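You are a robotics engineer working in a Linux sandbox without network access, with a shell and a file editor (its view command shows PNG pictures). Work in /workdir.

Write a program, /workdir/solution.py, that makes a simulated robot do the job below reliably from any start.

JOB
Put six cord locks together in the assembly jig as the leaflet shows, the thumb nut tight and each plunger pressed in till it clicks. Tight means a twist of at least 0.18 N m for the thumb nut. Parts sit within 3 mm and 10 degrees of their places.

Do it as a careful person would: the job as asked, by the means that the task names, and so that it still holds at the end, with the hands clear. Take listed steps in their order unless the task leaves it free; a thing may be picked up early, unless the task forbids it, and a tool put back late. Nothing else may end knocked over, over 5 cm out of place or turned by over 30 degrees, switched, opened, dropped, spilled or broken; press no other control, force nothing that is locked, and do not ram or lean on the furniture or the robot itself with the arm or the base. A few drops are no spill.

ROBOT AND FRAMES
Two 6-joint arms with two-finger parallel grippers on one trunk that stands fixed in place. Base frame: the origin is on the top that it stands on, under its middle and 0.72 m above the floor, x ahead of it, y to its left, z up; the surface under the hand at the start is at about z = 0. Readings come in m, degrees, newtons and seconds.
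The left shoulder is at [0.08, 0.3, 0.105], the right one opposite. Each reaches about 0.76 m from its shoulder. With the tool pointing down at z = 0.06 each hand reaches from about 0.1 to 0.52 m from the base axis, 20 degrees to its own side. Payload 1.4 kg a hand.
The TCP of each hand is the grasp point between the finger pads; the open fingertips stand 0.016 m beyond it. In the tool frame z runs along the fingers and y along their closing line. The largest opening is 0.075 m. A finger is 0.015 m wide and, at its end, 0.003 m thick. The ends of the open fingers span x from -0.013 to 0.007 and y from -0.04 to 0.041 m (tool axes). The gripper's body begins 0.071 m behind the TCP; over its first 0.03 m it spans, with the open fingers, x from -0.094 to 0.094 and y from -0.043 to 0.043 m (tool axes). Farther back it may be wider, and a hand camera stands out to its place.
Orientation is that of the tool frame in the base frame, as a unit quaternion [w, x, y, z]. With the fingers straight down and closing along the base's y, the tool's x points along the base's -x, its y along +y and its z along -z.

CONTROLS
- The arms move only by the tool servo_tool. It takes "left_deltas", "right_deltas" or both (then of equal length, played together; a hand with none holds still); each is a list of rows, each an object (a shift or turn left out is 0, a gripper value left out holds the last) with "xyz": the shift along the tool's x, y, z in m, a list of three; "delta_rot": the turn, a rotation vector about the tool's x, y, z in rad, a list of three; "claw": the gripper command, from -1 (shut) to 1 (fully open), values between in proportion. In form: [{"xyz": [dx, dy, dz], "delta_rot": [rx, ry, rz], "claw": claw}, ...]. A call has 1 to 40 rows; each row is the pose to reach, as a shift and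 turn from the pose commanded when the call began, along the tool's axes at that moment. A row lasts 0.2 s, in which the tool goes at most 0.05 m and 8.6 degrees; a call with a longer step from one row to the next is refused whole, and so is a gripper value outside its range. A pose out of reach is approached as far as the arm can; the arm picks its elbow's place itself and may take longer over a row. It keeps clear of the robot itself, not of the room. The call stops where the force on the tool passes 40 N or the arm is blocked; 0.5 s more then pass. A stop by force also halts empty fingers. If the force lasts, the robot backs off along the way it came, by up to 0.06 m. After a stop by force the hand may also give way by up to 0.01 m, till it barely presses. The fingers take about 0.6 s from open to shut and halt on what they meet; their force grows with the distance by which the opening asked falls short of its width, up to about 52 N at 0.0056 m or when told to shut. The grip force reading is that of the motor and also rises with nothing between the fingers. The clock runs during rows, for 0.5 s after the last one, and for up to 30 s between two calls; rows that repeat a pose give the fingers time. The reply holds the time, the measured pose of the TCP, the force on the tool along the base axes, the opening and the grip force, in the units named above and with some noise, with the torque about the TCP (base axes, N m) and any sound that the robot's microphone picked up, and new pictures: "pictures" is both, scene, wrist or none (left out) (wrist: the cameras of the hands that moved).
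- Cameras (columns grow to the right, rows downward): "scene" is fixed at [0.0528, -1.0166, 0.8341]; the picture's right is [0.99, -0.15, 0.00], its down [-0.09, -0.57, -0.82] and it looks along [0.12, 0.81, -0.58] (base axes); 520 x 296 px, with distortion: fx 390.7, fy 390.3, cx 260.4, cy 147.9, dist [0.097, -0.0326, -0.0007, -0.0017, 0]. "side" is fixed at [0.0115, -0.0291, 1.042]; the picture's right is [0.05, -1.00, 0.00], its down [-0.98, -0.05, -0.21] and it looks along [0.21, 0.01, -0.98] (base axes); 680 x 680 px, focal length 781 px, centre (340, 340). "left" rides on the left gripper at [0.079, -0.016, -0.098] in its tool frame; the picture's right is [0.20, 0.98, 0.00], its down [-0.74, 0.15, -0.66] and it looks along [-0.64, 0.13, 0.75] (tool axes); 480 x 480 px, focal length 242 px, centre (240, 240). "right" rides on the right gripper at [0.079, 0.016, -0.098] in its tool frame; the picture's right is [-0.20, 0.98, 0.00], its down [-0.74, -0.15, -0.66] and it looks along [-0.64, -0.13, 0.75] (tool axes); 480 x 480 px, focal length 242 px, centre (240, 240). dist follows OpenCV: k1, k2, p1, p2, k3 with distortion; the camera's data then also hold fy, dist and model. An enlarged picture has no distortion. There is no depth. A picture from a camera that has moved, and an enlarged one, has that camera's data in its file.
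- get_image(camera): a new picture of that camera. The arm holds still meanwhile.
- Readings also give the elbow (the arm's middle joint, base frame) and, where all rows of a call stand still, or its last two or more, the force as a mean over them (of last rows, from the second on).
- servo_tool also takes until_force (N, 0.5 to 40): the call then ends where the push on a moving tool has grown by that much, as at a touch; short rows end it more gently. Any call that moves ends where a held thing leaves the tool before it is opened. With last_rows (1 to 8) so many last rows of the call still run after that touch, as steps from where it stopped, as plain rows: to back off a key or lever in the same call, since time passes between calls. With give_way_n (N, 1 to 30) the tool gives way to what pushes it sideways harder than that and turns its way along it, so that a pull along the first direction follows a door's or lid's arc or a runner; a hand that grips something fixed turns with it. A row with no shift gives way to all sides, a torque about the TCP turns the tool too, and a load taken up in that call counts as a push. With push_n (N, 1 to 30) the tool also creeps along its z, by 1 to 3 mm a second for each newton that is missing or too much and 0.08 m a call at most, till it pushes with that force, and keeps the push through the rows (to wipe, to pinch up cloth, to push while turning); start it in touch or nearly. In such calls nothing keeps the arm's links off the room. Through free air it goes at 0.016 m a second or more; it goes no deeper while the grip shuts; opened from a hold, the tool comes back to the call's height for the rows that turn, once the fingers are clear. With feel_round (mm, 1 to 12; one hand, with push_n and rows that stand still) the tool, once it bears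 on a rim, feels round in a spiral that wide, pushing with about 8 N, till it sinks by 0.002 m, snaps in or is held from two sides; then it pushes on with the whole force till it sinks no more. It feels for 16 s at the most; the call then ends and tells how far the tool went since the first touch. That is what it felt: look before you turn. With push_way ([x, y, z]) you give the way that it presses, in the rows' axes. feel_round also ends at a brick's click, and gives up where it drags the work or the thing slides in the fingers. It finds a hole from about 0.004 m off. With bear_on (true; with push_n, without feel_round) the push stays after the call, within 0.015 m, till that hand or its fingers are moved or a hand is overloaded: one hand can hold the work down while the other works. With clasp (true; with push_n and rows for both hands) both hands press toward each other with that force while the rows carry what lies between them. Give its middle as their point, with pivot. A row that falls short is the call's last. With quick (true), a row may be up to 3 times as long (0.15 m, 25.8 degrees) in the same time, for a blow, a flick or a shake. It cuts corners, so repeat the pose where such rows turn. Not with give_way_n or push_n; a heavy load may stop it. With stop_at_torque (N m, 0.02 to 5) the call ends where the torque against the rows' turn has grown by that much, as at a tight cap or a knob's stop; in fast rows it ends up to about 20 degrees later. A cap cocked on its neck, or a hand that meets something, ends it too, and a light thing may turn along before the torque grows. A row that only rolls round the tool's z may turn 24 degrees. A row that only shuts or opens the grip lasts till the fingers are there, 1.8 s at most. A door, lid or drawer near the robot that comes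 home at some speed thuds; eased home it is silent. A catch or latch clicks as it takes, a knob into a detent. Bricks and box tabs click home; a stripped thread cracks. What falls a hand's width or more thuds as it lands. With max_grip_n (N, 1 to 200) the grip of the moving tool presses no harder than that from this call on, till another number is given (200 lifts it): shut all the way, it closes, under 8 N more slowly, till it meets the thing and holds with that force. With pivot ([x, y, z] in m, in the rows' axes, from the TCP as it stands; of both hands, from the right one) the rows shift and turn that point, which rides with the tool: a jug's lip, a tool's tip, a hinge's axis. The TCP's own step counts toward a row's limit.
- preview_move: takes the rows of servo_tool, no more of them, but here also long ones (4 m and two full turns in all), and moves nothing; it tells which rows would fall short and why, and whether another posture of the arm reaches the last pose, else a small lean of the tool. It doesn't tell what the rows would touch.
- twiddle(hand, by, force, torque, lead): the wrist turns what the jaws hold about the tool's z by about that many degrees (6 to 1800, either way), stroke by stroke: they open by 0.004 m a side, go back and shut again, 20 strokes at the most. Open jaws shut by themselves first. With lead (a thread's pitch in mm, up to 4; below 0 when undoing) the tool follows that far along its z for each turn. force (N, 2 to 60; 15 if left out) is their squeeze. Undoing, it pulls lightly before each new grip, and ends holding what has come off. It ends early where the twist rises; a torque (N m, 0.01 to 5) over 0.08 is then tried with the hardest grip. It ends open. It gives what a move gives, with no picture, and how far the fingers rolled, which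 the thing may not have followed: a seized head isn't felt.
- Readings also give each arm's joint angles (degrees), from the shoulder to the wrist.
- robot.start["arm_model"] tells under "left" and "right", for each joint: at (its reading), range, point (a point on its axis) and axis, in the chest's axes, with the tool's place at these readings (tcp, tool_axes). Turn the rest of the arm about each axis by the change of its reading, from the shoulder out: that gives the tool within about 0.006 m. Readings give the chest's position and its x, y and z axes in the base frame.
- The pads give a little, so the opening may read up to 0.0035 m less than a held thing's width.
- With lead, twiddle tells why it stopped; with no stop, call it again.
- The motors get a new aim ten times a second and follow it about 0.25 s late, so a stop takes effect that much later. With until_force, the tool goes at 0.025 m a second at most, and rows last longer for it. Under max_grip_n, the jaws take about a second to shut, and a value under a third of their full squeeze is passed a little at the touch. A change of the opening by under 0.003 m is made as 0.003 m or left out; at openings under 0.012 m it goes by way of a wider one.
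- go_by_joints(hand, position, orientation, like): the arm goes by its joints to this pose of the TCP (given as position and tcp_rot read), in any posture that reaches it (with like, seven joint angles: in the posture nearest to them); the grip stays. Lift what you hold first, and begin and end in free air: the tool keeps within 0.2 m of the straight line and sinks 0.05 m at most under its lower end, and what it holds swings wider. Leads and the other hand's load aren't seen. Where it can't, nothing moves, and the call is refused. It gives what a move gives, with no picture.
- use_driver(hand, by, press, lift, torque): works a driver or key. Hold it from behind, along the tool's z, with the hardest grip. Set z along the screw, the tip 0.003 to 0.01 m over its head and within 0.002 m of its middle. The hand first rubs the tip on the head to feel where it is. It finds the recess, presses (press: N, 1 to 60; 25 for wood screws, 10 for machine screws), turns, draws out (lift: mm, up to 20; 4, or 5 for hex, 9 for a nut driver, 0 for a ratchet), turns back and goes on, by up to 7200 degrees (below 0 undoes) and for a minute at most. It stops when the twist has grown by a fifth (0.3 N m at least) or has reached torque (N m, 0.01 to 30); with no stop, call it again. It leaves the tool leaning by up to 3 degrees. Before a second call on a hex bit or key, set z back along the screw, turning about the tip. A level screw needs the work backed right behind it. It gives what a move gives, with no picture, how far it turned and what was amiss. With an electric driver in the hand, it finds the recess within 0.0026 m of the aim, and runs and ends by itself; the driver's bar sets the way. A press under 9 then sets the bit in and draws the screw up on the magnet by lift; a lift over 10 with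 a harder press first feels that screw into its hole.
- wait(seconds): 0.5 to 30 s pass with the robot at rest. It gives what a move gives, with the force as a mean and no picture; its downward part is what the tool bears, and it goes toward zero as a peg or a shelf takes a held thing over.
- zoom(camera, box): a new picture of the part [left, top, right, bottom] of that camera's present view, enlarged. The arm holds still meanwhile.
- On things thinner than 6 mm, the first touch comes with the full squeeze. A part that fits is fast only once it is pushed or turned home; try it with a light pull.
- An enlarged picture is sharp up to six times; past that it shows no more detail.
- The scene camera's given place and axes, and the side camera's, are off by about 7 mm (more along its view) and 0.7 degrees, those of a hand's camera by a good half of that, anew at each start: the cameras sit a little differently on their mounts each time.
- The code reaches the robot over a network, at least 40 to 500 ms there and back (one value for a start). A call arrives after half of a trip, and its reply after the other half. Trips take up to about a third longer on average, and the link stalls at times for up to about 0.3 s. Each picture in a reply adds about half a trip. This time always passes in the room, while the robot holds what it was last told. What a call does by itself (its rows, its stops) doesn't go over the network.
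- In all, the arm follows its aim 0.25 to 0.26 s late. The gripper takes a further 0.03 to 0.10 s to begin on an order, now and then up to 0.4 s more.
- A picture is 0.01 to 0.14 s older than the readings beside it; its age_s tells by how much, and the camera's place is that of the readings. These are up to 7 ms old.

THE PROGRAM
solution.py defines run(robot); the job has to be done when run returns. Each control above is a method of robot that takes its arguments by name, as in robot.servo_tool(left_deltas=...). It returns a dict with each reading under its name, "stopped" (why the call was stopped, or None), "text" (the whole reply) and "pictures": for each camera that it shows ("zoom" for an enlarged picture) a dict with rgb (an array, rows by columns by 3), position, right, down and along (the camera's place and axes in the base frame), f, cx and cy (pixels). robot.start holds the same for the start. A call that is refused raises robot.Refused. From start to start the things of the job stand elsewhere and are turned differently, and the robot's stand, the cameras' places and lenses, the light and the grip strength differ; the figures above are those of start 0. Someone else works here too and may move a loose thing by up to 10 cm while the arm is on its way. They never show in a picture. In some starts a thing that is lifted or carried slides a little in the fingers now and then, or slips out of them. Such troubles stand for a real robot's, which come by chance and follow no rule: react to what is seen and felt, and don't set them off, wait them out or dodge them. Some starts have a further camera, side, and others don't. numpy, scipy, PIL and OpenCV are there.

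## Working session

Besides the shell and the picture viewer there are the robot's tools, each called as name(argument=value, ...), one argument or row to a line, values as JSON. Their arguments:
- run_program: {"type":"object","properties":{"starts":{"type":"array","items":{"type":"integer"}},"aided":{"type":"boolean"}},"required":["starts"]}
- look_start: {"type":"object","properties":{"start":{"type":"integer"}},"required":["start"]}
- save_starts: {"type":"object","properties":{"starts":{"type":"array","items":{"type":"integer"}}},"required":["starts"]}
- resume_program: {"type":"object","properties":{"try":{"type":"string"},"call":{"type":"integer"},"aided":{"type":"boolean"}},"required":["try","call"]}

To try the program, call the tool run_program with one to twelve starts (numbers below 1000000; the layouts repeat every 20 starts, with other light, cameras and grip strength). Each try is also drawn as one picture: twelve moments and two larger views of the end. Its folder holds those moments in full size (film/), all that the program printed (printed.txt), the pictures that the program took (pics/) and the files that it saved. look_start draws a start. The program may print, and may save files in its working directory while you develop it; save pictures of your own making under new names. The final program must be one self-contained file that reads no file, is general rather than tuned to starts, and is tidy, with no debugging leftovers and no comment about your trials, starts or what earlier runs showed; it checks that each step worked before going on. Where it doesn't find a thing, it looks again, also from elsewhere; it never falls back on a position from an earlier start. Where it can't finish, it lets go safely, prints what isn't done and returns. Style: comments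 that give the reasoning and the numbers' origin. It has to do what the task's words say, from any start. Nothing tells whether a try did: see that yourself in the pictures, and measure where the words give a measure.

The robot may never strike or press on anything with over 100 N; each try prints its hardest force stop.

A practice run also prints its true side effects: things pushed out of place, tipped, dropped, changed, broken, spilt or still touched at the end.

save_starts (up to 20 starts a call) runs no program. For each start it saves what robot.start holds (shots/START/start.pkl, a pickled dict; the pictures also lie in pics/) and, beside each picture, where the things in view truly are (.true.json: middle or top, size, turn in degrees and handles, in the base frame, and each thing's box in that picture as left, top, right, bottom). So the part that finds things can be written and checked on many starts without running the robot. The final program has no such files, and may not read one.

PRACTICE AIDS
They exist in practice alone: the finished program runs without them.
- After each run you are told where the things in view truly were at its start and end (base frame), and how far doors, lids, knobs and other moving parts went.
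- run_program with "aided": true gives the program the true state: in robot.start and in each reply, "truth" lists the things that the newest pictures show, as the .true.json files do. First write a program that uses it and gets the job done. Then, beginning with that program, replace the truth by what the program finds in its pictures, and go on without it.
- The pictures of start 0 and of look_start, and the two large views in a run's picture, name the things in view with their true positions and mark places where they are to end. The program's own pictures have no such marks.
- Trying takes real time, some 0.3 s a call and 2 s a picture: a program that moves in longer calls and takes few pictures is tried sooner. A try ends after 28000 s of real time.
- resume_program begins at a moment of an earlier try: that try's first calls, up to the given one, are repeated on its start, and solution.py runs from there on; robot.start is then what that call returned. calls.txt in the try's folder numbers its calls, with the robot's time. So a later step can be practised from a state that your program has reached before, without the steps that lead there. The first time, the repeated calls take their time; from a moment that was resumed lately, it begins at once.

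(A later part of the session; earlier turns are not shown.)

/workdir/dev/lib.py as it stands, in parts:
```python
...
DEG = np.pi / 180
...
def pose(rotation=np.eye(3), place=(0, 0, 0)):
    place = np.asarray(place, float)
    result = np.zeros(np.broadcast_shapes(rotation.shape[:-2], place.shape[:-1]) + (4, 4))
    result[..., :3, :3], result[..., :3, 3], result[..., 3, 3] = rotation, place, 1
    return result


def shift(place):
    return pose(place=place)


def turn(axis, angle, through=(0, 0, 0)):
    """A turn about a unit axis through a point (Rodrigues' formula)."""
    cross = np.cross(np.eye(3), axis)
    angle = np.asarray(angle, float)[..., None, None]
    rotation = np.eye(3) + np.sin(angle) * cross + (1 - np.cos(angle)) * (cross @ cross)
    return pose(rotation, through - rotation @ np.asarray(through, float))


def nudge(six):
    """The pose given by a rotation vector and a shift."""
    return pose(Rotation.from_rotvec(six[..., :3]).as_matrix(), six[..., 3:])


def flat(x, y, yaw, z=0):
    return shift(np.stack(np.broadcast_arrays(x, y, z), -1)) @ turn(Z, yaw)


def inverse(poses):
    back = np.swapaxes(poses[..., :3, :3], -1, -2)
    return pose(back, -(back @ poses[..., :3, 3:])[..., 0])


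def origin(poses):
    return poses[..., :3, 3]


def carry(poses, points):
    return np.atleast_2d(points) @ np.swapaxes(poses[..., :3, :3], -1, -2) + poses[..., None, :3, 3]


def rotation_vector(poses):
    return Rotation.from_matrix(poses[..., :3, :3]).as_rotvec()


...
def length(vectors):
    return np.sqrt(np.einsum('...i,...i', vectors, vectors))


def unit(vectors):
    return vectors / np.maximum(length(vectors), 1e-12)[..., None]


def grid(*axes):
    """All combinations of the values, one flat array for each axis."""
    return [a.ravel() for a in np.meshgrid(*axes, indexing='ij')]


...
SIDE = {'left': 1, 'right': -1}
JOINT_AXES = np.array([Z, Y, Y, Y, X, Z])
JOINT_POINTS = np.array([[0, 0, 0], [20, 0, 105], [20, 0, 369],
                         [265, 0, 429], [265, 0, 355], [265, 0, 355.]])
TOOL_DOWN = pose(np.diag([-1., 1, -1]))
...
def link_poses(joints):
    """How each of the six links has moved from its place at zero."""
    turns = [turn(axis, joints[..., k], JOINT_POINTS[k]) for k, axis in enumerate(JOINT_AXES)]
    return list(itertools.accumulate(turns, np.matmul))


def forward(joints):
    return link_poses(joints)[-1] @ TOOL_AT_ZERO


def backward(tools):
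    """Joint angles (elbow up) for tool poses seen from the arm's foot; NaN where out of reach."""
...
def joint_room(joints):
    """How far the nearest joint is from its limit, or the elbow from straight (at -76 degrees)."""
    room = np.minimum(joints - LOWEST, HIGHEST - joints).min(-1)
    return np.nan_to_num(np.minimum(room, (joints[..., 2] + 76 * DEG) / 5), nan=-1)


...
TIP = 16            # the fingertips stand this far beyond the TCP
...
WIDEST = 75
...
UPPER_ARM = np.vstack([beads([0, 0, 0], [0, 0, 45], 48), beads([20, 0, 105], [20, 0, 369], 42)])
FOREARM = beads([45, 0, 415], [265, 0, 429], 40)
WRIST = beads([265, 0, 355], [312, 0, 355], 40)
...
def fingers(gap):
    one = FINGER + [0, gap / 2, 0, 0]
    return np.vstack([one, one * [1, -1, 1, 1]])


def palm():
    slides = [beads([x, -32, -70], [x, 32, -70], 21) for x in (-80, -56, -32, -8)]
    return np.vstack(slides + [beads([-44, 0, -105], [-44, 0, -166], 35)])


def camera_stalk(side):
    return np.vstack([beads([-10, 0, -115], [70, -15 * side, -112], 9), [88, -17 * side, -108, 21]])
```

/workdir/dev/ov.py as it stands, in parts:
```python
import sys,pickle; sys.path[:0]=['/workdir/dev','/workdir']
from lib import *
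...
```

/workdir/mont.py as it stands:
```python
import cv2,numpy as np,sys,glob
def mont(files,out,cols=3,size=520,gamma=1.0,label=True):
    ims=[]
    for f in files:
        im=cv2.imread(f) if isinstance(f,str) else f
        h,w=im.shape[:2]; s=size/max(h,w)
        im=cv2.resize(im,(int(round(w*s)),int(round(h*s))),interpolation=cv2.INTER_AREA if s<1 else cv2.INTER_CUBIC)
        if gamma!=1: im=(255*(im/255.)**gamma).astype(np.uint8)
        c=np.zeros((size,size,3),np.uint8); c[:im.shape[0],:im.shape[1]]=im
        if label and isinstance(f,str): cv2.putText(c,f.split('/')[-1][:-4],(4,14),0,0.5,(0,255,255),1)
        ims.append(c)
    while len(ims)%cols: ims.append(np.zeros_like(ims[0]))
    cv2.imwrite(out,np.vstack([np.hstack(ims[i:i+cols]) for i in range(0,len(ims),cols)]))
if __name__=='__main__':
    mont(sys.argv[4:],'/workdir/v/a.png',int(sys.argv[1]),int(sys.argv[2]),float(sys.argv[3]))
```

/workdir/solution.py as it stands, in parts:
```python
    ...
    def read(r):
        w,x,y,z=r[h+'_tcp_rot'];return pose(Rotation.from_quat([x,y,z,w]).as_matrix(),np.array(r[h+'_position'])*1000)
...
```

```bash
cd /workdir && cat > dev/design.py <<'E'
import sys; sys.path[:0]=['/workdir/dev','/workdir']
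from lib import *
np.set_printoptions(precision=1,suppress=True,linewidth=170)
rng=np.random.default_rng(0);foot=shift([60,300,0])
MOUNT=pose(Rotation.from_matrix(np.array([[.2029,-.7386,-.6429],[.9792,.153,.1332],[0,-.6566,.7543]])).as_matrix(),[78.5,-16.2,-98.5])
def balls(Q):
    L=[foot@l for l in link_poses(Q)];T=foot@forward(Q);H=np.vstack([palm(),fingers(75)[::6]]);C=camera_stalk(1)
    f=lambda M,B:np.concatenate([carry(M,B[:,:3]),np.broadcast_to(B[:,3:],M.shape[:-2]+B[:,3:].shape)],-1)
    return f(T,H),f(T,C),f(L[3],WRIST),f(L[2],FOREARM),f(L[1],UPPER_ARM[2:])
PARK=np.array([8,-20,15,-15,0,0])*DEG
print(origin(foot@forward(PARK)));other=np.vstack(balls(PARK))*[1,-1,1,1]
def sep(a,b): return (length(a[...,:,None,:3]-b[...,None,:,:3])-a[...,:,None,3]-b[...,None,:,3]).min((-1,-2))
def safe(Q):
    H,C,W,F,U=balls(Q);A=np.concatenate([H,C,W,F],1);x,y,z,r=np.moveaxis(A,-1,0)
    return np.min([(z-r).min(1)-88,(450+.4*z-x-r).min(1),(490-y-r).min(1),(np.hypot(x,y)-r).min(1)-60,sep(H,U)-55,sep(C,U)-12,sep(A,other)-50],0)
print('park',safe(PARK[None]))
Q=np.round(rng.uniform([-85,-50,-40,-50,-50,-110],[75,55,50,-6,50,110],(40000,6))/2)*2*DEG
T=foot@forward(Q);cam=T@MOUNT
k=(origin(cam)[:,2]>190)&(origin(cam)[:,2]<330)&(cam[:,2,2]<-.55)&(origin(T)[:,2]>104)&(origin(T)[:,0]<440);Q=Q[k][:5000]
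Q=Q[np.concatenate([safe(q)>0 for q in np.array_split(Q,20)])][:2500];cam=foot@forward(Q)@MOUNT;print(len(Q))
mask=np.ones((480,480),np.uint8);B=np.vstack([fingers(75),palm()]);c=carry(inverse(MOUNT),B[:,:3])
for p,r in zip(c,B[:,3]): cv2.circle(mask,tuple((240+242*p[:2]/p[2]).astype(int)),int(242*r/p[2])+4,0,-1)
x,y=grid(np.arange(0,560,15),np.arange(-120,520,15));P=np.c_[x,y,0*x];d=length(P-[60,300,0]);w=np.clip((y+120)/160,.1,1)*(d>60)*(length(P)>65)*np.where(y>380,.4,1)
def seen(cam,P):
    c=carry(inverse(cam),P);uv=240+242*c[...,:2]/np.maximum(c[...,2:],1);ok=(abs(uv-240)<228).all(-1);i=np.clip(uv,0,479).astype(int);return ok&(mask[i[...,1],i[...,0]]>0),c
ok,c=seen(cam,P);ray=origin(cam)[:,None]-P;inc=np.arccos(unit(ray)[...,2])
qual=ok*np.clip((430-length(c))/150,0,1)
# four sides on which a neighbour may stand
side=np.array([[1,0],[0,1],[-1,0],[0,-1]]);qual=(qual*np.clip((60*DEG-inc)/(25*DEG),0,1))[...,None]*np.clip(1-1.5*(ray[...,:2]/ray[...,2:])@side.T,0.05,1)*.55
x,y=grid(np.arange(230,400,30),np.arange(-200,260,30));Lm=np.c_[x,y,0*x];okl,cl=seen(cam,Lm)
def model(Q,x): return foot@nudge(x[:6])@forward(Q+x[6:12]+x[12:18]*np.sin(Q[:,1:4].sum(1,keepdims=True)*[0,0,0,1,0,0]+Q*[0,1,0,0,1,0]))
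sg=np.r_[[.02]*3,[3]*3,[.02]*6,[.01]*6,[.02]*3,[5]*3];pr=lambda C:(lambda c:242*c[...,:2]/np.maximum(c[...,2:],30))(carry(inverse(C),Lm))
J=np.stack([(pr(model(Q,e)@MOUNT@nudge(e[18:]))-pr(cam))*okl[...,None]/1e-4 for e in np.diag(sg)*1e-4],-1).reshape(len(Q),-1,24);I=np.swapaxes(J,1,2)@J/.6**2
Wq=backward(inverse(foot)@flat(rng.uniform(100,480,300),rng.uniform(-100,350,300),rng.uniform(-150,80,300)*DEG,25)@turn(Y,rng.normal(0,.2,300))@TOOL_DOWN);Wq=Wq[joint_room(Wq)>0]
Jw=np.stack([(carry(model(Wq,e)@MOUNT@nudge(e[18:])@inverse(MOUNT),[0,0,16])-carry(model(Wq,0*e),[0,0,16]))[:,0]/1e-4 for e in np.diag(sg)*1e-4],-1).reshape(-1,24);Mw=Jw.T@Jw/len(Wq)
S=[]
for it in range(42):
    if len(S)==14: S.pop(0)
    miss=np.prod(1-qual[S],0) if S else np.ones_like(qual[0])
    cov=np.einsum('nps,ps->n',(1-qual)**2,miss**2*w[:,None])/w.sum()/4
    var=np.sqrt(np.einsum('nij,ji->n',np.linalg.inv(np.eye(24)+I[S].sum(0)+I),Mw))
    k=np.argmin(cov+.1*var);S.append(k)
print(cov[k],var[k])
# short tour
import itertools
from scipy.spatial.distance import cdist
N=np.vstack([PARK,Q[S]]);Dm=cdist(N*[1,1,1,1,1,.7],N*[1,1,1,1,1,.7])
for i in range(15):
    for j in range(15): Dm[i,j]+=max(0,-safe(np.linspace(N[i],N[j],12)).min())
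best=None
for t in range(60):
    o=[0]+list(rng.permutation(14)+1)+[0];cost=lambda o:Dm[o[:-1],o[1:]].sum()
    for r in range(5):
        for i,j in itertools.combinations(range(1,16),2):
            n=o[:i]+o[i:j][::-1]+o[j:]
            if cost(n)<cost(o): o=n
    if best is None or cost(o)<cost(best): best=o
for a,b in zip(best,best[1:]): print(np.round(N[b]/DEG).astype(int).tolist(),origin(foot@forward(N[b])),origin(foot@forward(N[b])@MOUNT),safe(np.linspace(N[a],N[b],12)).min().round())
m=np.prod(1-qual[S],0).mean(-1).reshape(-1,43)[::-1,::-1]
for r in m[::2]: print(''.join(str(min(9,int(v*10))) for v in r))
E
time python3 dev/design.py
```

```text
[267.3 329.1 193.4]
park [48.1]
1709
0.06712629738341572 0.27855725832803924
[38, -36, 32, -10, 16, -52] [116.1 444.3 171.4] [ 34.6 409.4 262.3] 2.0
[-4, -24, 36, -8, 26, -80] [210.3 401.6 150.5] [191.  426.8 273.5] 2.0
[-6, 4, 28, -36, 38, -110] [378.  402.3 111.3] [380.9 403.8 238.3] 2.0
[-54, 32, -16, -22, 40, -98] [429.8  29.6 147.3] [417.4  43.2 272.9] 2.0
[-38, 28, -24, -8, 8, -54] [397.8 110.2 145.9] [369.9 182.4 246.6] 30.0
[-80, -6, 28, -12, 22, -74] [193.5 127.3 124.4] [219.2 148.3 247. ] 12.0
[-60, -6, 28, -10, -10, 24] [ 96.7 143.4 110.3] [ 50.7 165.2 226.6] 0.0
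[-32, -18, 38, -20, -28, 62] [143.4 115.4 126.1] [112.8 109.  249.2] 5.0
[-62, -6, 18, -26, -14, 98] [130.3  -7.9 158.7] [ 86.  -29.9 275.7] 5.0
[-34, 38, -38, -6, -8, 110] [411.2 -14.2 143. ] [406.5 -76.  253.9] 5.0
[-4, 12, 10, -26, -42, 104] [396.1 133.2 159.3] [423.  143.5 282.9] 38.0
[20, 24, 2, -16, -34, 80] [417.7 293.  109.3] [444.4 290.7 233.4] 3.0
[20, 8, 8, -30, -18, 76] [421.7 333.8 141.6] [407.4 279.9 255.7] 3.0
[32, -8, 22, -6, -18, 58] [260.1 322.6 150.2] [272.3 281.8 269.8] 6.0
[8, -20, 15, -15, 0, 0] [267.3 329.1 193.4] [163.2 298.1 259.1] 6.0
8777654333333332222222223333343333344444555
6555443522222222111121111223333323333333444
5454443332321112222112211111111233222444434
5444333222244333111111111101111111112233445
4433322222111111111101110000000111111123344
4333221110000011111000000000100001111112244
3332222121100011111100000000111000111123344
4333333333100111111100000001122111133333344
3322431211111111111100000001111111223333444
3222113222111111101111010101211111113333334
3222111222221101111121011000011111111333334
3221111122111110111111112110001111111232336
3221112111111110011111111100000422222334455
3322112222211000111113100111100122223334455
3333222222221112222222311111111111222333444
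3333222222221122111111110000001111222223355
3333322222221221221111111100111111112224445
3333322223333322222122211111111111123344455
7777766667777777733222222222222222333445599
real	0m3.503s
user	0m3.141s
sys	0m0.560s
```

```bash
cd /workdir && cat > src/d_arm.py <<'E'
# ---------------------------------------------------------------------------------------------
# One arm: where it truly is, how it moves, what its camera sees
# ---------------------------------------------------------------------------------------------

class Trouble(Exception):
    """A step did not work; the caller looks again and has another go."""


# What separates the true arm from its readings: expected value and spread from one day to the
# next. In order: the foot's tilt and shift, the joints' zeros, their sag per N m of their own
# weight, the camera's tilt and shift on its mount, and the play of the yaw joint.
FOOT, ZEROS, SAG, MOUNT, PLAY = slice(0, 6), slice(6, 12), slice(12, 18), slice(18, 24), 24
USUAL_ERRORS = np.r_[np.zeros(12), np.array([0, .045, .04, .5, 1.2, 0]) * DEG, np.zeros(6), .14 * DEG]
ERROR_SPREAD = np.r_[[1.2 * DEG] * 3, [3] * 3, np.array([.5, .7, .7, 2, 2, 2]) * DEG,
                     np.array([.01, .05, .05, .4, 1, .01]) * DEG, [1.5 * DEG] * 3, [7] * 3, .06 * DEG]
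# Rough masses (kg) and their places for links 2 to 6; the sag figures take up their scale.
LINK_MASSES = [(1.47, [20, 0, 237]), (.98, [140, 0, 420]), (.47, [300, 0, 375]),
               (.4, [265, 0, 350]), (.6, [265, 0, 270])]
PARKED = np.array([8, -20, 15, -15, 0, 0]) * DEG
FOCAL, PICTURE = 242.1, 480


def weight_torques(joints):
    links = link_poses(joints)
    torques, load, moment = np.zeros_like(joints), 0, 0
    for k in range(5, 0, -1):
        mass, place = LINK_MASSES[k - 1]
        load, moment = load + mass, moment + mass * carry(links[k], place)[..., 0, :]
        lever = moment - load * carry(links[k], JOINT_POINTS[k])[..., 0, :]
        axis = links[k][..., :3, :3] @ JOINT_AXES[k]
        torques[..., k] = 9.81e-3 * (axis[..., 1] * lever[..., 0] - axis[..., 0] * lever[..., 1])
    return torques


class Arm:
    def __init__(self, robot, hand):
        self.robot, self.hand, self.side = robot, hand, SIDE[hand]
        s = self.side
        self.mirror = np.array([s, 1, 1, 1, s, s])
        self.foot = shift([60, 300 * s, 0])
        axes = [[.2029 * s, -.7386, -.6429], [.9792, .153 * s, .1332 * s], [0, -.6566, .7543]]
        self.given_mount = pose(Rotation.from_matrix(axes).as_matrix(), [78.5, -16.2 * s, -98.5])
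        self.errors = USUAL_ERRORS.copy()
        self.joints, self.play = np.zeros(6), 0.0
        self.note(robot.start)
        self.aim = self.read    # where the last command would bring a free hand, as read

    # -- true poses from readings, and back --

    def tool_at(self, joints, play=0, errors=None):
        errors = self.errors if errors is None else errors
        true = joints + errors[ZEROS] + errors[SAG] * weight_torques(joints)
        true[..., 0] -= errors[PLAY] * play
        return self.foot @ nudge(errors[FOOT]) @ forward(true)

    def joints_for(self, tools):
        true = backward(inverse(self.foot @ nudge(self.errors[FOOT])) @ tools) - self.errors[ZEROS]
        return true - self.errors[SAG] * weight_torques(true)

    def mount(self, errors=None):
        return self.given_mount @ nudge((self.errors if errors is None else errors)[MOUNT])

    @property
    def tool(self):
        return self.tool_at(self.joints, self.play)

    def play_after(self, play, yaw_change):
        """The arm trails its yaw motor: play is 1 or -1 once the motor has taken it all up."""
        return np.clip(play + yaw_change / max(self.errors[PLAY], .02 * DEG), -1, 1)

    def note(self, reply, yaws_passed=()):
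        self.reply = reply
        w, x, y, z = reply[self.hand + '_tcp_rot']
        self.read = pose(Rotation.from_quat([x, y, z, w]).as_matrix(),
                         np.array(reply[self.hand + '_position']) * 1000)
        joints = backward(inverse(self.foot) @ self.read)
        for change in np.diff([self.joints[0], *yaws_passed, joints[0]]):
            self.play = self.play_after(self.play, change)
        self.joints = joints
        self.gap = reply[self.hand + '_finger_gap'] * 1000

    # -- moving --

    def send(self, path, gap=None, **options):
        """Plays rows of joint angles. The aim follows the command, touching or not."""
        aims = self.foot @ forward(path)
        steps = inverse(self.aim) @ aims
        steps[:, :3, 3] = origin(steps).round(1)    # as the robot rounds them
        rows = [{'xyz': (origin(step) / 1000).tolist(), 'delta_rot': spin.tolist()}
                for step, spin in zip(steps, rotation_vector(steps))]
        if gap is not None:
            rows[0]['claw'] = 2 * gap / WIDEST - 1
        self.note(self.robot.servo_tool(**{self.hand + '_deltas': rows}, **options))
        self.aim = self.read if self.reply['stopped'] else self.aim @ steps[-1]

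    def follow(self, path, gap=None, **options):
        """Goes through free air. Calls are kept short, so that none turns by half a turn."""
        pieces = np.array_split(path, (len(path) + 19) // 20)
        for piece in pieces:
            self.send(piece, gap, **(options if piece is pieces[-1] else {}))
            missed = length(origin(self.aim) - origin(self.read))
            self.aim = self.read
            if self.reply['stopped'] or missed > 12:
                raise Trouble(f"the {self.hand} arm didn't arrive: {self.reply['stopped']}")

    def view(self, camera=None, box=None):
        """A new picture, or an enlarged part of one."""
        if box is None:
            return View(self, self.robot.get_image(camera=self.hand)['pictures'][self.hand])
        return View(self, self.robot.zoom(camera=self.hand, box=box)['pictures']['zoom'])

    def close_up(self, point, across=0):
        """An enlarged picture (six times at most) that shows so many mm around a point."""
        x, y, z = carry(inverse(self.tool @ self.mount()), point)[0]
        size = int(np.clip(across * FOCAL * length(np.array([x, y, z])) / z ** 2, PICTURE / 6, PICTURE))
        left, top = np.clip(FOCAL * np.array([x, y]) / z + (PICTURE - size) / 2, 0, PICTURE - size)
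        return self.view(box=[int(left), int(top), int(left) + size, int(top) + size])


def joint_steps(first, last, step=40):
    """Rows from one posture to another, each within the robot's 50 mm and 8.6 degrees."""
    tools = forward(np.linspace(first, last, 13))
    moved = length(np.diff(origin(tools), axis=0)).max() / step
    turned = length(rotation_vector(inverse(tools[:-1]) @ tools[1:])).max() / (7.5 * DEG)
    return np.linspace(first, last, int(12 * max(moved, turned)) + 2)[1:]


class View:
    """A picture of a hand camera, with the posture in which it was taken."""

    def __init__(self, arm, picture):
        self.arm, self.play, self.gap = arm, arm.play, arm.gap
        self.rgb = np.ascontiguousarray(picture['rgb'], np.uint8)
        self.focal, self.centre = picture['f'], np.array([picture['cx'], picture['cy']]) - .5
        axes = Rotation.from_matrix(np.c_[picture['right'], picture['down'], picture['along']])
        given = pose(axes.as_matrix(), np.array(picture['position']) * 1000)
        self.joints = backward(inverse(arm.foot) @ given @ inverse(arm.given_mount))
        self.place()

    def place(self):
        self.tool = self.arm.tool_at(self.joints, self.play)
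        self.camera = self.tool @ self.arm.mount()

    def pixels(self, points):
        seen = (points - origin(self.camera)) @ self.camera[:3, :3]
        return self.focal * seen[..., :2] / np.maximum(seen[..., 2:], 5) + self.centre
E
cat > exp/surv.py <<'E'
SURVEY = np.array([
    [38, -36, 32, -10, 16, -52], [-4, -24, 36, -8, 26, -80], [-6, 4, 28, -36, 38, -110],
    [-54, 32, -16, -22, 40, -98], [-38, 28, -24, -8, 8, -54], [-80, -6, 28, -12, 22, -74],
    [-60, -6, 28, -10, -10, 24], [-32, -18, 38, -20, -28, 62], [-62, -6, 18, -26, -14, 98],
    [-34, 38, -38, -6, -8, 110], [-4, 12, 10, -26, -42, 104], [20, 24, 2, -16, -34, 80],
    [20, 8, 8, -30, -18, 76], [32, -8, 22, -6, -18, 58]]) * DEG
def run(robot):
    import pickle
    arms=[Arm(robot,h) for h in SIDE];V=[];F=[];truth=list(robot.start['truth']);miss=[]
    for a in arms: a.follow(joint_steps(a.joints,PARKED*a.mirror))
    for a in arms:
        for k,q in enumerate(SURVEY*a.mirror):
            a.follow(np.vstack([joint_steps(a.joints,q),q]),pictures='wrist');V.append(View(a,a.reply['pictures'][a.hand]));truth+=a.reply['truth']
            miss.append(length(origin(a.read-a.foot@forward(q))))
            if k in (1,4,7,11):
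                for s in (1,-1): F.append((s,a.close_up(carry(a.tool,[6,s*39,14])[0])))
        a.follow(joint_steps(a.joints,PARKED*a.mirror))
    for a in arms: a.robot=None;a.reply=None
    pickle.dump((arms,V,F,truth),open('d.pkl','wb'))
    print(np.round([np.median(miss),max(miss)],1))
E
cat > build.py <<'E'
"""build.py [experiment.py]: src/*.py -> dev/lib.py and solution.py; '-' builds the lib only."""
import glob,sys
text='\n\n'.join(open(f).read().rstrip('\n')+'\n' for f in sorted(glob.glob('/workdir/src/*.py')))
open('/workdir/dev/lib.py','w').write(text)
if sys.argv[1:]==[]: open('/workdir/solution.py','w').write(text)
elif sys.argv[1]!='-':
    open('/workdir/solution.py','w').write("import sys; sys.path[:0]=['/workdir/dev','/workdir']\nimport lib\nfrom lib import *\n"+open(sys.argv[1]).read())
E
python3 build.py exp/surv.py
```

```text
(no output)
```

run_program(
  starts=[100,105],
  aided=true,
)

```text
start 100: the program ran to its end; ended at 93 s after 48 calls; force stops 0; side effects: none; picture: runs/013_start100/film.png
truly, at the start (base frame, m): keeper bar middle [0.39, 0.098, 0.006], turned -90.0 degrees; cord lock ball middle [0.442, 0.092, 0.01], turned -42.0 degrees; small spring middle [0.445, 0.021, 0.005], turned -56.0 degrees; cord lock ball middle [0.205, 0.182, 0.01], turned 73.0 degrees; cord lock ball middle [0.233, 0.309, 0.01], turned 35.0 degrees; small spring middle [0.467, -0.262, 0.005], turned -94.0 degrees; cord lock ball middle [0.191, 0.134, 0.009], turned 77.0 degrees; cord lock ball middle [0.337, -0.031, 0.01], turned -153.0 degrees; cord lock ball middle [0.394, -0.177, 0.01], turned -115.0 degrees; thumb nut middle [0.242, -0.21, 0.008], turned 103.0 degrees; loose plunger middle [0.148, 0.219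, 0.006], turned -16.0 degrees; loose plunger middle [0.264, -0.024, 0.006], turned 167.0 degrees; loose plunger middle [0.419, -0.069, 0.006], turned 51.0 degrees; loose plunger middle [0.164, -0.045, 0.006], turned 70.0 degrees; loose plunger middle [0.42, -0.233, 0.006], turned 146.0 degrees; loose plunger middle [0.075, -0.09, 0.006], turned -165.0 degrees
truly, at the end (base frame, m): keeper bar middle [0.39, 0.098, 0.006], turned -90.0 degrees; cord lock ball middle [0.442, 0.092, 0.01], turned -42.0 degrees; small spring middle [0.445, 0.021, 0.005], turned -56.0 degrees; cord lock ball middle [0.205, 0.182, 0.01], turned 73.0 degrees; cord lock ball middle [0.233, 0.309, 0.01], turned 35.0 degrees; small spring middle [0.467, -0.262, 0.005], turned -94.0 degrees; cord lock ball middle [0.191, 0.134, 0.009], turned 77.0 degrees; cord lock ball middle [0.337, -0.031, 0.01], turned -153.0 degrees; cord lock ball middle [0.394, -0.177, 0.01], turned -115.0 degrees; thumb nut middle [0.242, -0.21, 0.008], turned 103.0 degrees; loose plunger middle [0.148, 0.219, 0.006], turned -16.0 degrees; loose plunger middle [0.264, -0.024, 0.006], turned 167.0 degrees; loose plunger middle [0.419, -0.069, 0.006], turned 51.0 degrees; loose plunger middle [0.164, -0.045, 0.006], turned 70.0 degrees; loose plunger middle [0.42, -0.233, 0.006], turned 146.0 degrees; loose plunger middle [0.075, -0.09, 0.006], turned -165.0 degrees
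[1.3 3.8]

start 105: the program ran to its end; ended at 89 s after 48 calls; force stops 0; side effects: none; picture: runs/013_start105/film.png
truly, at the start (base frame, m): keeper bar middle [0.431, 0.219, 0.006], turned -90.0 degrees; cord lock ball middle [0.199, 0.1, 0.01], turned 65.0 degrees; small spring middle [0.308, 0.186, 0.005], turned -15.0 degrees; cord lock ball middle [0.495, 0.066, 0.01], turned 85.0 degrees; cord lock ball middle [0.197, 0.188, 0.01], turned -75.0 degrees; cord lock ball middle [0.493, 0.161, 0.01], turned 41.0 degrees; cord lock ball middle [0.2, 0.282, 0.01], turned 54.0 degrees; cord lock ball middle [0.323, -0.029, 0.01], turned -115.0 degrees; small spring middle [0.493, -0.083, 0.005], turned 76.0 degrees; thumb nut middle [0.195, 0.047, 0.008], turned 79.0 degrees; loose plunger middle [0.284, 0.26, 0.006], turned -178.0 degrees; loose plunger middle [0.218, -0.22, 0.006], turned 140.0 degrees; loose plunger middle [0.459, -0.127, 0.006], turned 100.0 degrees; loose plunger middle [0.494, -0.19, 0.006], turned -34.0 degrees; loose plunger middle [0.496, -0.143, 0.006], turned 80.0 degrees; loose plunger middle [0.196, -0.049, 0.006], turned -107.0 degrees
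truly, at the end (base frame, m): keeper bar middle [0.431, 0.219, 0.006], turned -90.0 degrees; cord lock ball middle [0.199, 0.1, 0.01], turned 65.0 degrees; small spring middle [0.308, 0.186, 0.005], turned -15.0 degrees; cord lock ball middle [0.495, 0.066, 0.01], turned 85.0 degrees; cord lock ball middle [0.197, 0.188, 0.01], turned -75.0 degrees; cord lock ball middle [0.493, 0.161, 0.01], turned 41.0 degrees; cord lock ball middle [0.2, 0.282, 0.01], turned 54.0 degrees; cord lock ball middle [0.323, -0.029, 0.01], turned -115.0 degrees; small spring middle [0.493, -0.083, 0.005], turned 76.0 degrees; thumb nut middle [0.195, 0.047, 0.008], turned 79.0 degrees; loose plunger middle [0.284, 0.26, 0.006], turned -178.0 degrees; loose plunger middle [0.218, -0.22, 0.006], turned 140.0 degrees; loose plunger middle [0.459, -0.127, 0.006], turned 100.0 degrees; loose plunger middle [0.494, -0.19, 0.006], turned -34.0 degrees; loose plunger middle [0.496, -0.143, 0.006], turned 80.0 degrees; loose plunger middle [0.196, -0.049, 0.006], turned -107.0 degrees
[1.3 4.1]
```

```bash
cd /workdir && cat > dev/d.py <<'E'
import sys,pickle,glob,time; sys.path[:0]=['/workdir/dev','/workdir']
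import lib
from lib import *
from mont import mont
np.set_printoptions(precision=2,suppress=True,linewidth=190)
def survey(n): return pickle.load(open(sorted(glob.glob(f'/workdir/runs/*_start{n}/d.pkl'))[-1],'rb'))
def show(ims,cols=4,size=400,gamma=.8,out='a'): mont([np.ascontiguousarray(i[...,::-1]) if i.ndim==3 else cv2.cvtColor(np.clip(i,0,255).astype(np.uint8),8) for i in ims],f'/workdir/v/{out}.png',cols,size,gamma)
E
cd dev && python3 - <<'E'
from d import *
arms,V,F,t=survey(100)
show([v.rgb for v in V[::2]]+[v.rgb for s,v in F[:4]],6,300)
E
```

```text
(no output)
```

View /workdir/v/a.png

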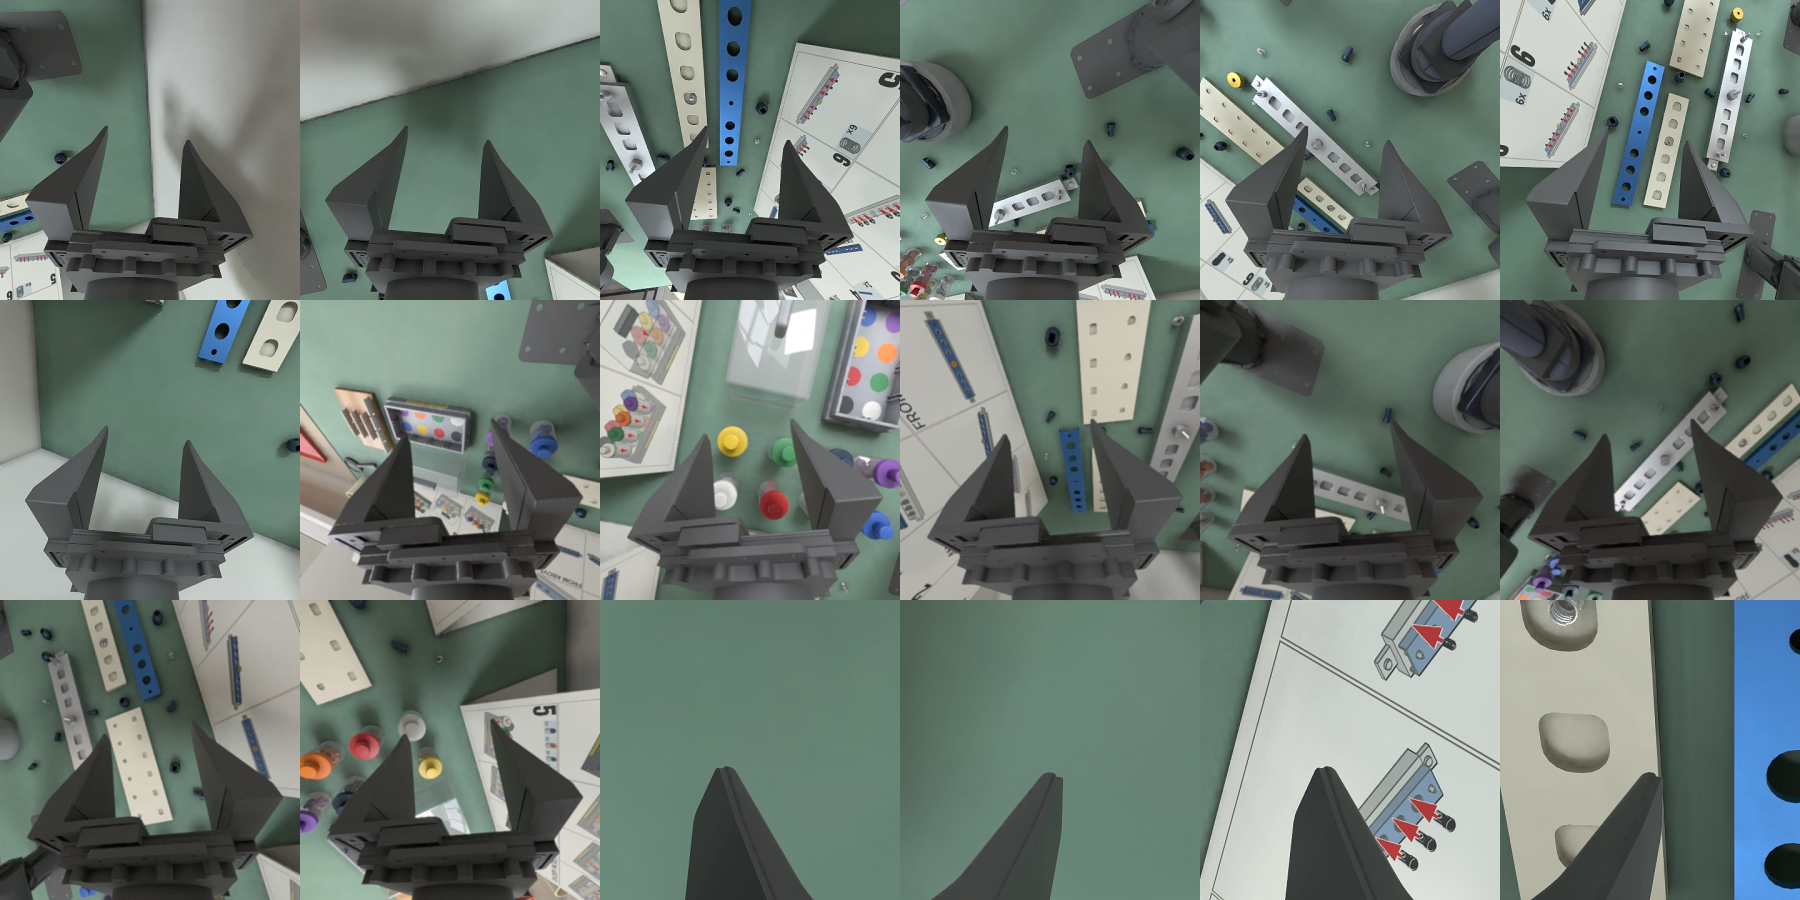

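```bash
cd /workdir && python3 - <<'E'
s=open('src/d_arm.py').read()
i=s.index('class View:')
open('src/d_arm.py','w').write(s[:i].rstrip()+'\n')
E
cat > src/e_view.py <<'E'
# ---------------------------------------------------------------------------------------------
# Pictures
# ---------------------------------------------------------------------------------------------

BENCH_TINT = np.array([-.24, -.13])     # log(red / green), log(blue / green) of the green mat


def smooth(image, sigma):
    return cv2.GaussianBlur(image.astype(np.float32), (0, 0), sigma)


def ramp(values, none, full):
    return np.clip((values - none) / (full - none), 0, 1)


def disc(radius):
    return cv2.getStructuringElement(cv2.MORPH_ELLIPSE, (2 * int(radius) + 1,) * 2)


def sample(image, pixels):
    """The image's values at any array of (column, row); zero outside it."""
    count = pixels.size // 2
    table = np.zeros((count // 512 + 1, 512, 2), np.float32)    # remap wants a small picture
    table.reshape(-1, 2)[:count] = np.clip(pixels.reshape(-1, 2), -9, 9000)
    values = cv2.remap(np.asarray(image, np.float32), table, None, cv2.INTER_LINEAR)
    return values.reshape((-1,) + image.shape[2:])[:count].reshape(pixels.shape[:-1] + image.shape[2:])


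def steepest_rise(image, pixels, normals, reach):
    """Along each normal, within reach: how far off the image rises fastest, and how fast."""
    offsets = np.arange(-reach - 2.5, reach + 2.6, .5)
    profiles = sample(image, pixels[:, None] + normals[:, None] * offsets[:, None])
    slopes = 2 * gaussian_filter1d(profiles, 1.5, order=1, axis=1)[:, 4:-4]
    best = slopes[:, 1:-1].argmax(1) + 1
    before, peak, after = (slopes[np.arange(len(best)), best + k] for k in (-1, 0, 1))
    summit = np.clip(.25 * (before - after) / np.minimum(before - 2 * peak + after, -1e-9), -.5, .5)
    return offsets[4 + best] + summit, peak * (peak >= np.maximum(before, after))


def solve(misfits, start, expected, spread, rounds=3):
    """Least squares with a prior. Misfits come in units of their noise; large ones count less."""
    steps = np.diag(spread) * 1e-3
    misfit = misfits(start)
    slopes = np.array([misfits(start + step) - misfit for step in steps]).T / 1e-3
    change = np.zeros(len(start))
    for _ in range(rounds):
        weighted = slopes.T / (1 + (misfit + slopes @ change) ** 2 / 4)
        change = -np.linalg.solve(weighted @ slopes + np.eye(len(start)),
                                  weighted @ misfit + (start - expected) / spread)
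    return start + change * spread


class View:
    """A picture of a hand camera, with the posture in which it was taken."""

    def __init__(self, arm, picture):
        self.arm, self.play, self.gap = arm, arm.play, arm.gap
        self.rgb = np.ascontiguousarray(picture['rgb'], np.uint8)
        self.focal, self.centre = picture['f'], np.array([picture['cx'], picture['cy']]) - .5
        axes = Rotation.from_matrix(np.c_[picture['right'], picture['down'], picture['along']])
        given = pose(axes.as_matrix(), np.array(picture['position']) * 1000)
        self.joints = backward(inverse(arm.foot) @ given @ inverse(arm.given_mount))
        self.place()

    def place(self):
        self.tool = self.arm.tool_at(self.joints, self.play)
        self.camera = self.tool @ self.arm.mount()

    def pixels(self, points):
        seen = (points - origin(self.camera)) @ self.camera[:3, :3]
        return self.focal * seen[..., :2] / np.maximum(seen[..., 2:], 5) + self.centre

    def scale(self, points):
        """Pixels per mm at these points."""
        return self.focal / np.maximum((points - origin(self.camera)) @ self.camera[:3, 2], 5)

    def on_level(self, pixels, height):
        """Where the pixels' rays meet a level plane."""
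        slopes = (pixels - self.centre) / self.focal
        rays = slopes @ self.camera[:3, :2].T + self.camera[:3, 2]
        return origin(self.camera) + rays * (height - self.camera[2, 3]) / rays[..., 2:]

    def normals(self, points, tangents):
        """In the picture: to the right of the way along an edge, outward for anticlockwise rims."""
        along = unit(self.pixels(points + tangents * .1) - self.pixels(points))
        return np.stack([-along[..., 1], along[..., 0]], -1)

    def open_part(self, margin):
        """1 where the picture shows the room, 0 within so many mm of the camera's own hand."""
        mask = np.zeros(self.rgb.shape[:2], np.uint8)
        mask[3:-3, 3:-3] = 1
        balls = np.vstack([fingers(self.gap), palm() + [0, 0, 0, 2]])
        centres = carry(self.tool, balls[:, :3])
        sight = unit(centres - origin(self.camera))
        across = unit(np.cross(sight, self.camera[:3, 0]))
        angles = np.arange(12)[:, None, None] * 30 * DEG
        rims = np.cos(angles) * across + np.sin(angles) * np.cross(sight, across)
        for outline in self.pixels(centres + rims * (balls[:, 3:] + margin)).swapaxes(0, 1):
            cv2.fillConvexPoly(mask, outline.round().astype(np.int32), 0)
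        return mask

    def tints(self, sigma=.7):
        """Redness, blueness and brightness, all as logarithms and relative to the bench mat."""
        logs = np.log(smooth(self.rgb, sigma) + 4)
        tints = np.dstack([logs[..., ::2] - logs[..., 1:2], logs[..., 1]])
        few = tints[::4, ::4].reshape(-1, 3)
        bench = few[(abs(few[:, :2] - BENCH_TINT) < .125).all(1) & (few[:, 2] > np.log(40))]
        usual = np.median(bench, 0) if len(bench) > 200 else np.r_[BENCH_TINT, np.log(100)]
        return cv2.split(tints - usual.astype(np.float32))
E
cat > src/f_calib.py <<'E'
# ---------------------------------------------------------------------------------------------
# Calibration: the arms' errors and the places of the jig and the two trays, solved together
# ---------------------------------------------------------------------------------------------

# Width, length and height of what is fixed to the bench, measured in pictures from all sides.
FIXTURES = {'jig': (52, 280, 16), 'ball tray': (44, 224, 9), 'plunger tray': (76, 216, 8)}
# The middle of what a hand's camera sees of the last 1.5 mm of a finger (y: beyond its pad).
TIP_MARK = np.array([5.5, 1.2, 15.0])
# The part of the bench that is mapped: all that the arms can reach.
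MAP_CORNER, MAP_SIZE = np.array([-30, -560]), np.array([660, 1120])


def map_points(cell, height):
    x, y = np.meshgrid(*(np.arange(0, size, cell, np.float32) for size in MAP_SIZE))
    return np.dstack([x + MAP_CORNER[0], y + MAP_CORNER[1], np.full_like(x, height)])


def paleness(view):
    """Near 1 on the aluminium jig and the cream trays, which are redder than the mat and bright."""
    red, blue, light = view.tints(1)
    return ramp(red, .08, .18) * ramp(red, .6, .45) * ramp(light, -.45, -.2)


def top_view(views, images, cell, height):
    """The mean of the images as seen from straight above; near views count more."""
    points = map_points(cell, height)
    total = weights = 1e-9
    for view, image in zip(views, images):
        pixels = view.pixels(points)
        weight = sample(view.open_part(3), pixels) * (250 / length(points - origin(view.camera))) ** 4
        total, weights = total + weight * sample(image, pixels), weights + weight
    return (total / (weights + .01)).astype(np.float32)


def best_rectangle(plan, cell, width, long):
    """Where a rectangle fits best that is high inside and low all round: (score, x, y, yaw)."""
    x, y = np.meshgrid(*[np.arange(-168, 169, cell)] * 2)
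    found = []
    for yaw in np.arange(-90, 90, 2) * DEG:
        beyond = np.maximum(abs(x * np.cos(yaw) + y * np.sin(yaw)) - width / 2,
                            abs(y * np.cos(yaw) - x * np.sin(yaw)) - long / 2)
        inside, around = beyond <= 0, (beyond > 0) & (beyond < 12)
        scores = cv2.filter2D(plan, -1, (inside / inside.sum() - around / around.sum()).astype('f'))
        _, score, _, at = cv2.minMaxLoc(scores)
        found.append((score, *(MAP_CORNER + np.multiply(at, cell)), yaw))
    return max(found)


def top_rim(width, long, height, spacing=6):
    """Points round a block's top, with the way along the rim at each."""
    corners = np.array([[1, -1], [1, 1], [-1, 1], [-1, -1], [1, -1]]) * [width / 2, long / 2]
    points, tangents = [], []
    for first, last in zip(corners, corners[1:]):
        along = unit(last - first)
        count = max(int(length(last - first) / spacing), 14)
        points.append(np.c_[np.linspace(first + 4 * along, last - 4 * along, count), [height] * count])
        tangents.append(np.tile(np.r_[along, 0], (count, 1)))
    return np.vstack(points), np.vstack(tangents)


def tip_mark(view, side):
    """The direction (camera frame) to a fingertip's mark, from a close-up over the bare mat."""
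    green = cv2.GaussianBlur(view.rgb[..., 1], (0, 0), 1)
    ends = view.pixels(carry(view.tool, [[6, side * 39, TIP - 5], [6, side * 39, TIP]]))
    outward = unit(ends[1] - ends[0])
    window = green
    for _ in range(2):      # the second threshold is taken from right around the tip
        dark = green < cv2.threshold(window, 0, 1, cv2.THRESH_OTSU)[0]
        _, labels, stats, _ = cv2.connectedComponentsWithStats(dark.astype(np.uint8))
        finger = np.argwhere(labels == 1 + stats[1:, cv2.CC_STAT_AREA].argmax())[:, ::-1]
        mark = finger[finger @ outward > (finger @ outward).max() - 12].mean(0)
        window = cv2.getRectSubPix(green, (60, 60), tuple(mark - 15 * outward))
    return (mark - view.centre) / view.focal


class Calibration:
    def __init__(self, arms):
        self.arms, self.views, self.tips = arms, [], []
        self.places = None      # x, y and yaw of each fixture
        self.blooms = np.zeros(len(arms))   # how far bright things spread in each camera (pixels)

    @property
    def fixtures(self):
        return dict(zip(FIXTURES, flat(*self.places.T)))

    def find_fixtures(self, pale):
        """Rough places from a top view; each rectangle that is found is wiped out of it."""
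        plan, points, places = top_view(self.views, pale, 4, 10), map_points(4, 0), {}
        while len(places) < len(FIXTURES):
            (score, *place), name = max((best_rectangle(plan, 4, *size[:2]), name)
                                        for name, size in FIXTURES.items() if name not in places)
            if score < .3:
                raise Trouble(f"the {name} isn't to be seen")
            local = carry(inverse(flat(*place)), points)
            plan[(abs(local[..., :2]) < np.array(FIXTURES[name][:2]) / 2 + 6).all(-1)] = 0
            places[name] = place
        self.places = np.array([places[name] for name in FIXTURES])

    def match_rims(self, view, pale, reach):
        """Rows of: fixture, point on it (3), where its edge is seen (2), the edge's normal (2)."""
        rows, clear = [], view.open_part(1 + reach / 3)
        for k, (size, place) in enumerate(zip(FIXTURES.values(), self.fixtures.values())):
            local, tangents = top_rim(*size)
            points = carry(place, local)
            pixels, normals = view.pixels(points), view.normals(points, tangents @ place[:3, :3].T)
            if reach > 4:
                offsets, rise = steepest_rise(-smooth(pale, reach / 8), pixels, normals, reach)
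                good = rise > .8 / (reach + 8)
            else:
                offsets, rise = steepest_rise(-view.rgb[..., 0].astype('f'), pixels, normals, reach)
                # Where a side wall shows, its foot would compete with the rim.
                outward = np.cross(tangents, Z) @ place[:3, :3].T
                good = (rise > 5) & (((origin(view.camera) - points) * outward).sum(1) < 0)
            seen = pixels + offsets[:, None] * normals
            good &= (sample(clear, seen) == 1) & (sample(pale, seen - 3 * normals) > .5)
            good &= length(points - origin(view.camera)) < 450
            rows.append(np.c_[np.full(len(local), k), local, seen, normals][good])
        return np.vstack(rows)

    def adjust(self, matches, noise):
        """One step of the joint fit. Returns the edges' median misfit in pixels."""
        views, rows = self.views, np.vstack(matches)
        owner = np.repeat(np.arange(len(views)), [len(m) for m in matches])
        hand = np.array([self.arms.index(view.arm) for view in views])
        joints, plays = np.array([v.joints for v in views]), np.array([v.play for v in views])
        cuts = np.cumsum([len(USUAL_ERRORS)] * 2 + [self.places.size, 2])

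        def misfits(unknowns):
            *errors, places, blooms, slack = np.split(unknowns, cuts)
            cameras, marks = np.zeros((len(views), 4, 4)), []
            for k, arm in enumerate(self.arms):
                mount, own = arm.mount(errors[k]), hand == k
                cameras[own] = arm.tool_at(joints[own], (plays + slack)[own], errors[k]) @ mount
                for point, direction in (tip[1:] for tip in self.tips if tip[0] is arm):
                    x, y, z = carry(inverse(mount), point)[0]
                    marks += list((np.array([x, y]) / z - direction) * FOCAL)
            relative = inverse(cameras)[:, None] @ flat(*places.reshape(-1, 3).T)
            relative = relative[owner, rows[:, 0].astype(int)]
            seen = np.einsum('nij,nj->ni', relative[:, :3, :3], rows[:, 1:4]) + origin(relative)
            pixels = FOCAL * seen[:, :2] / seen[:, 2:] + (PICTURE - 1) / 2
            edges = ((pixels - rows[:, 4:6]) * rows[:, 6:8]).sum(1) + blooms[hand[owner]]
            return np.r_[edges, np.tile(marks, 12)] / noise     # a close-up is worth many edges

        rest = np.r_[self.places.ravel(), self.blooms, np.zeros(len(views))]
        unknowns = solve(misfits, np.r_[self.arms[0].errors, self.arms[1].errors, rest],
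                         np.r_[USUAL_ERRORS, USUAL_ERRORS, rest],
                         np.r_[ERROR_SPREAD, ERROR_SPREAD, [50, 50, .3] * len(FIXTURES), .3, .3,
                               np.full(len(views), .3)], rounds=5)
        self.arms[0].errors, self.arms[1].errors, places, self.blooms, self.slack = np.split(unknowns, cuts)
        self.places = places.reshape(-1, 3)
        for view in views:
            view.place()
        self.last = misfits(unknowns) * noise
        return np.median(abs(misfits(unknowns))) * noise

    def fit(self):
        """Matches the fixtures' rims in all views, first loosely and then ever more tightly."""
        pale = [paleness(view) for view in self.views]
        reaches = (3, 2)
        if self.places is None:
            self.find_fixtures(pale)
            reaches = (24, 16, 8, 4, 2, 2)
        for reach in reaches:
            matches = [self.match_rims(view, image, reach) for view, image in zip(self.views, pale)]
            misfit = self.adjust(matches, reach / 6)
        if misfit > .5:
            raise Trouble("the pictures don't agree on where the jig and the trays are")
        return misfit
E
python3 build.py - && cd dev && cat > t1.py <<'E'
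from d import *
def calib(n):
    arms,V,F,t=survey(n);C=Calibration(arms);C.views=V
    for a in arms: a.errors=USUAL_ERRORS.copy()
    for v in V: v.place()
    for a in arms:
        for s in (1,-1):
            vs=sorted([v for k,v in F if k==s and v.arm is a],key=lambda v:v.rgb[60:200,140:340,0].std())
            m=np.array([tip_mark(v,s) for v in vs[:2]])
            C.tips.append((a,(TIP_MARK+[0,37.5,0])*[1,s,1],m[0]))
            if abs(m[0]-m[1]).max()*1452>1: print('tipdiff',(m[0]-m[1])*1452,vs[0].gap)
    t0=time.time();m=C.fit();print(n,'misfit %.3f'%m,len(C.last),'t %.1f'%(time.time()-t0),'tips',C.last[-8:],C.blooms,'slack %.2f'%C.slack.std())
    return C,t
if __name__=='__main__':
  for n in sys.argv[1:]:
    C,t=calib(n);print(C.places.ravel())
    for a in C.arms: e=a.errors;print(e[:3]/DEG,e[3:6],e[6:12]/DEG,e[13:17]/DEG,e[18:21]/DEG,e[21:24],e[24:]/DEG)
    pickle.dump((C,t),open(f'/workdir/dev/c{n}.pkl','wb'))
E
python3 t1.py 100 105
```

```text
tipdiff [ 1.67 -1.38] 75.1
tipdiff [190.3  206.03] 75.1
100 misfit 0.154 1375 t 2.8 tips [ 0.64 -0.14 -0.15 -0.08 -0.15  0.25 -0.23 -0.24] [-0.07  0.28] slack 0.40
[ 218.13  -25.14    0.    325.89  119.56    0.    323.03 -155.38    0.  ]
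[-0.2  -0.79  0.44] [0.1  2.08 0.29] [ 0.08  0.95  0.27  0.01 -1.71 -3.05] [ 0.01 -0.05  1.05  0.84] [-0.02 -0.08  0.05] [ 2.18 -2.94 -6.25] [-0.]
[-0.28 -0.21 -0.19] [-0.14 -2.01 -1.06] [-0.03  0.2   0.18  0.2   1.53 -1.45] [ 0.   -0.06  0.73  0.25] [-0.13  0.47 -0.25] [0.65 1.62 1.99] [0.05]
tipdiff [-223.41  262.72] 75.0
tipdiff [ 1.51 31.02] 75.0
tipdiff [-193.5    48.27] 75.0
105 misfit 0.041 421 t 2.8 tips [-0.   -0.    0.   -0.01 -0.    0.    0.   -0.  ] [0.1 0.3] slack 0.02
[166.01 570.07  -1.59 361.72 155.91  -0.01 498.11 579.46  -1.6 ]
[-0.04 -0.69 -0.73] [-0.79 -0.04  1.25] [-0.13  0.54 -0.27 -1.29  1.4   1.87] [0.04 0.04 1.06 1.71] [ 0.29  0.66 -0.18] [-0.72 -2.07  0.98] [0.06]
[-0.37 -0.08 -0.6 ] [0.79 0.04 0.17] [-0.1   0.12  0.4  -0.47  0.55  0.69] [0.02 0.05 0.53 1.12] [-0.73 -0.2   0.02] [-0.68 -4.6  -1.75] [0.13]
```

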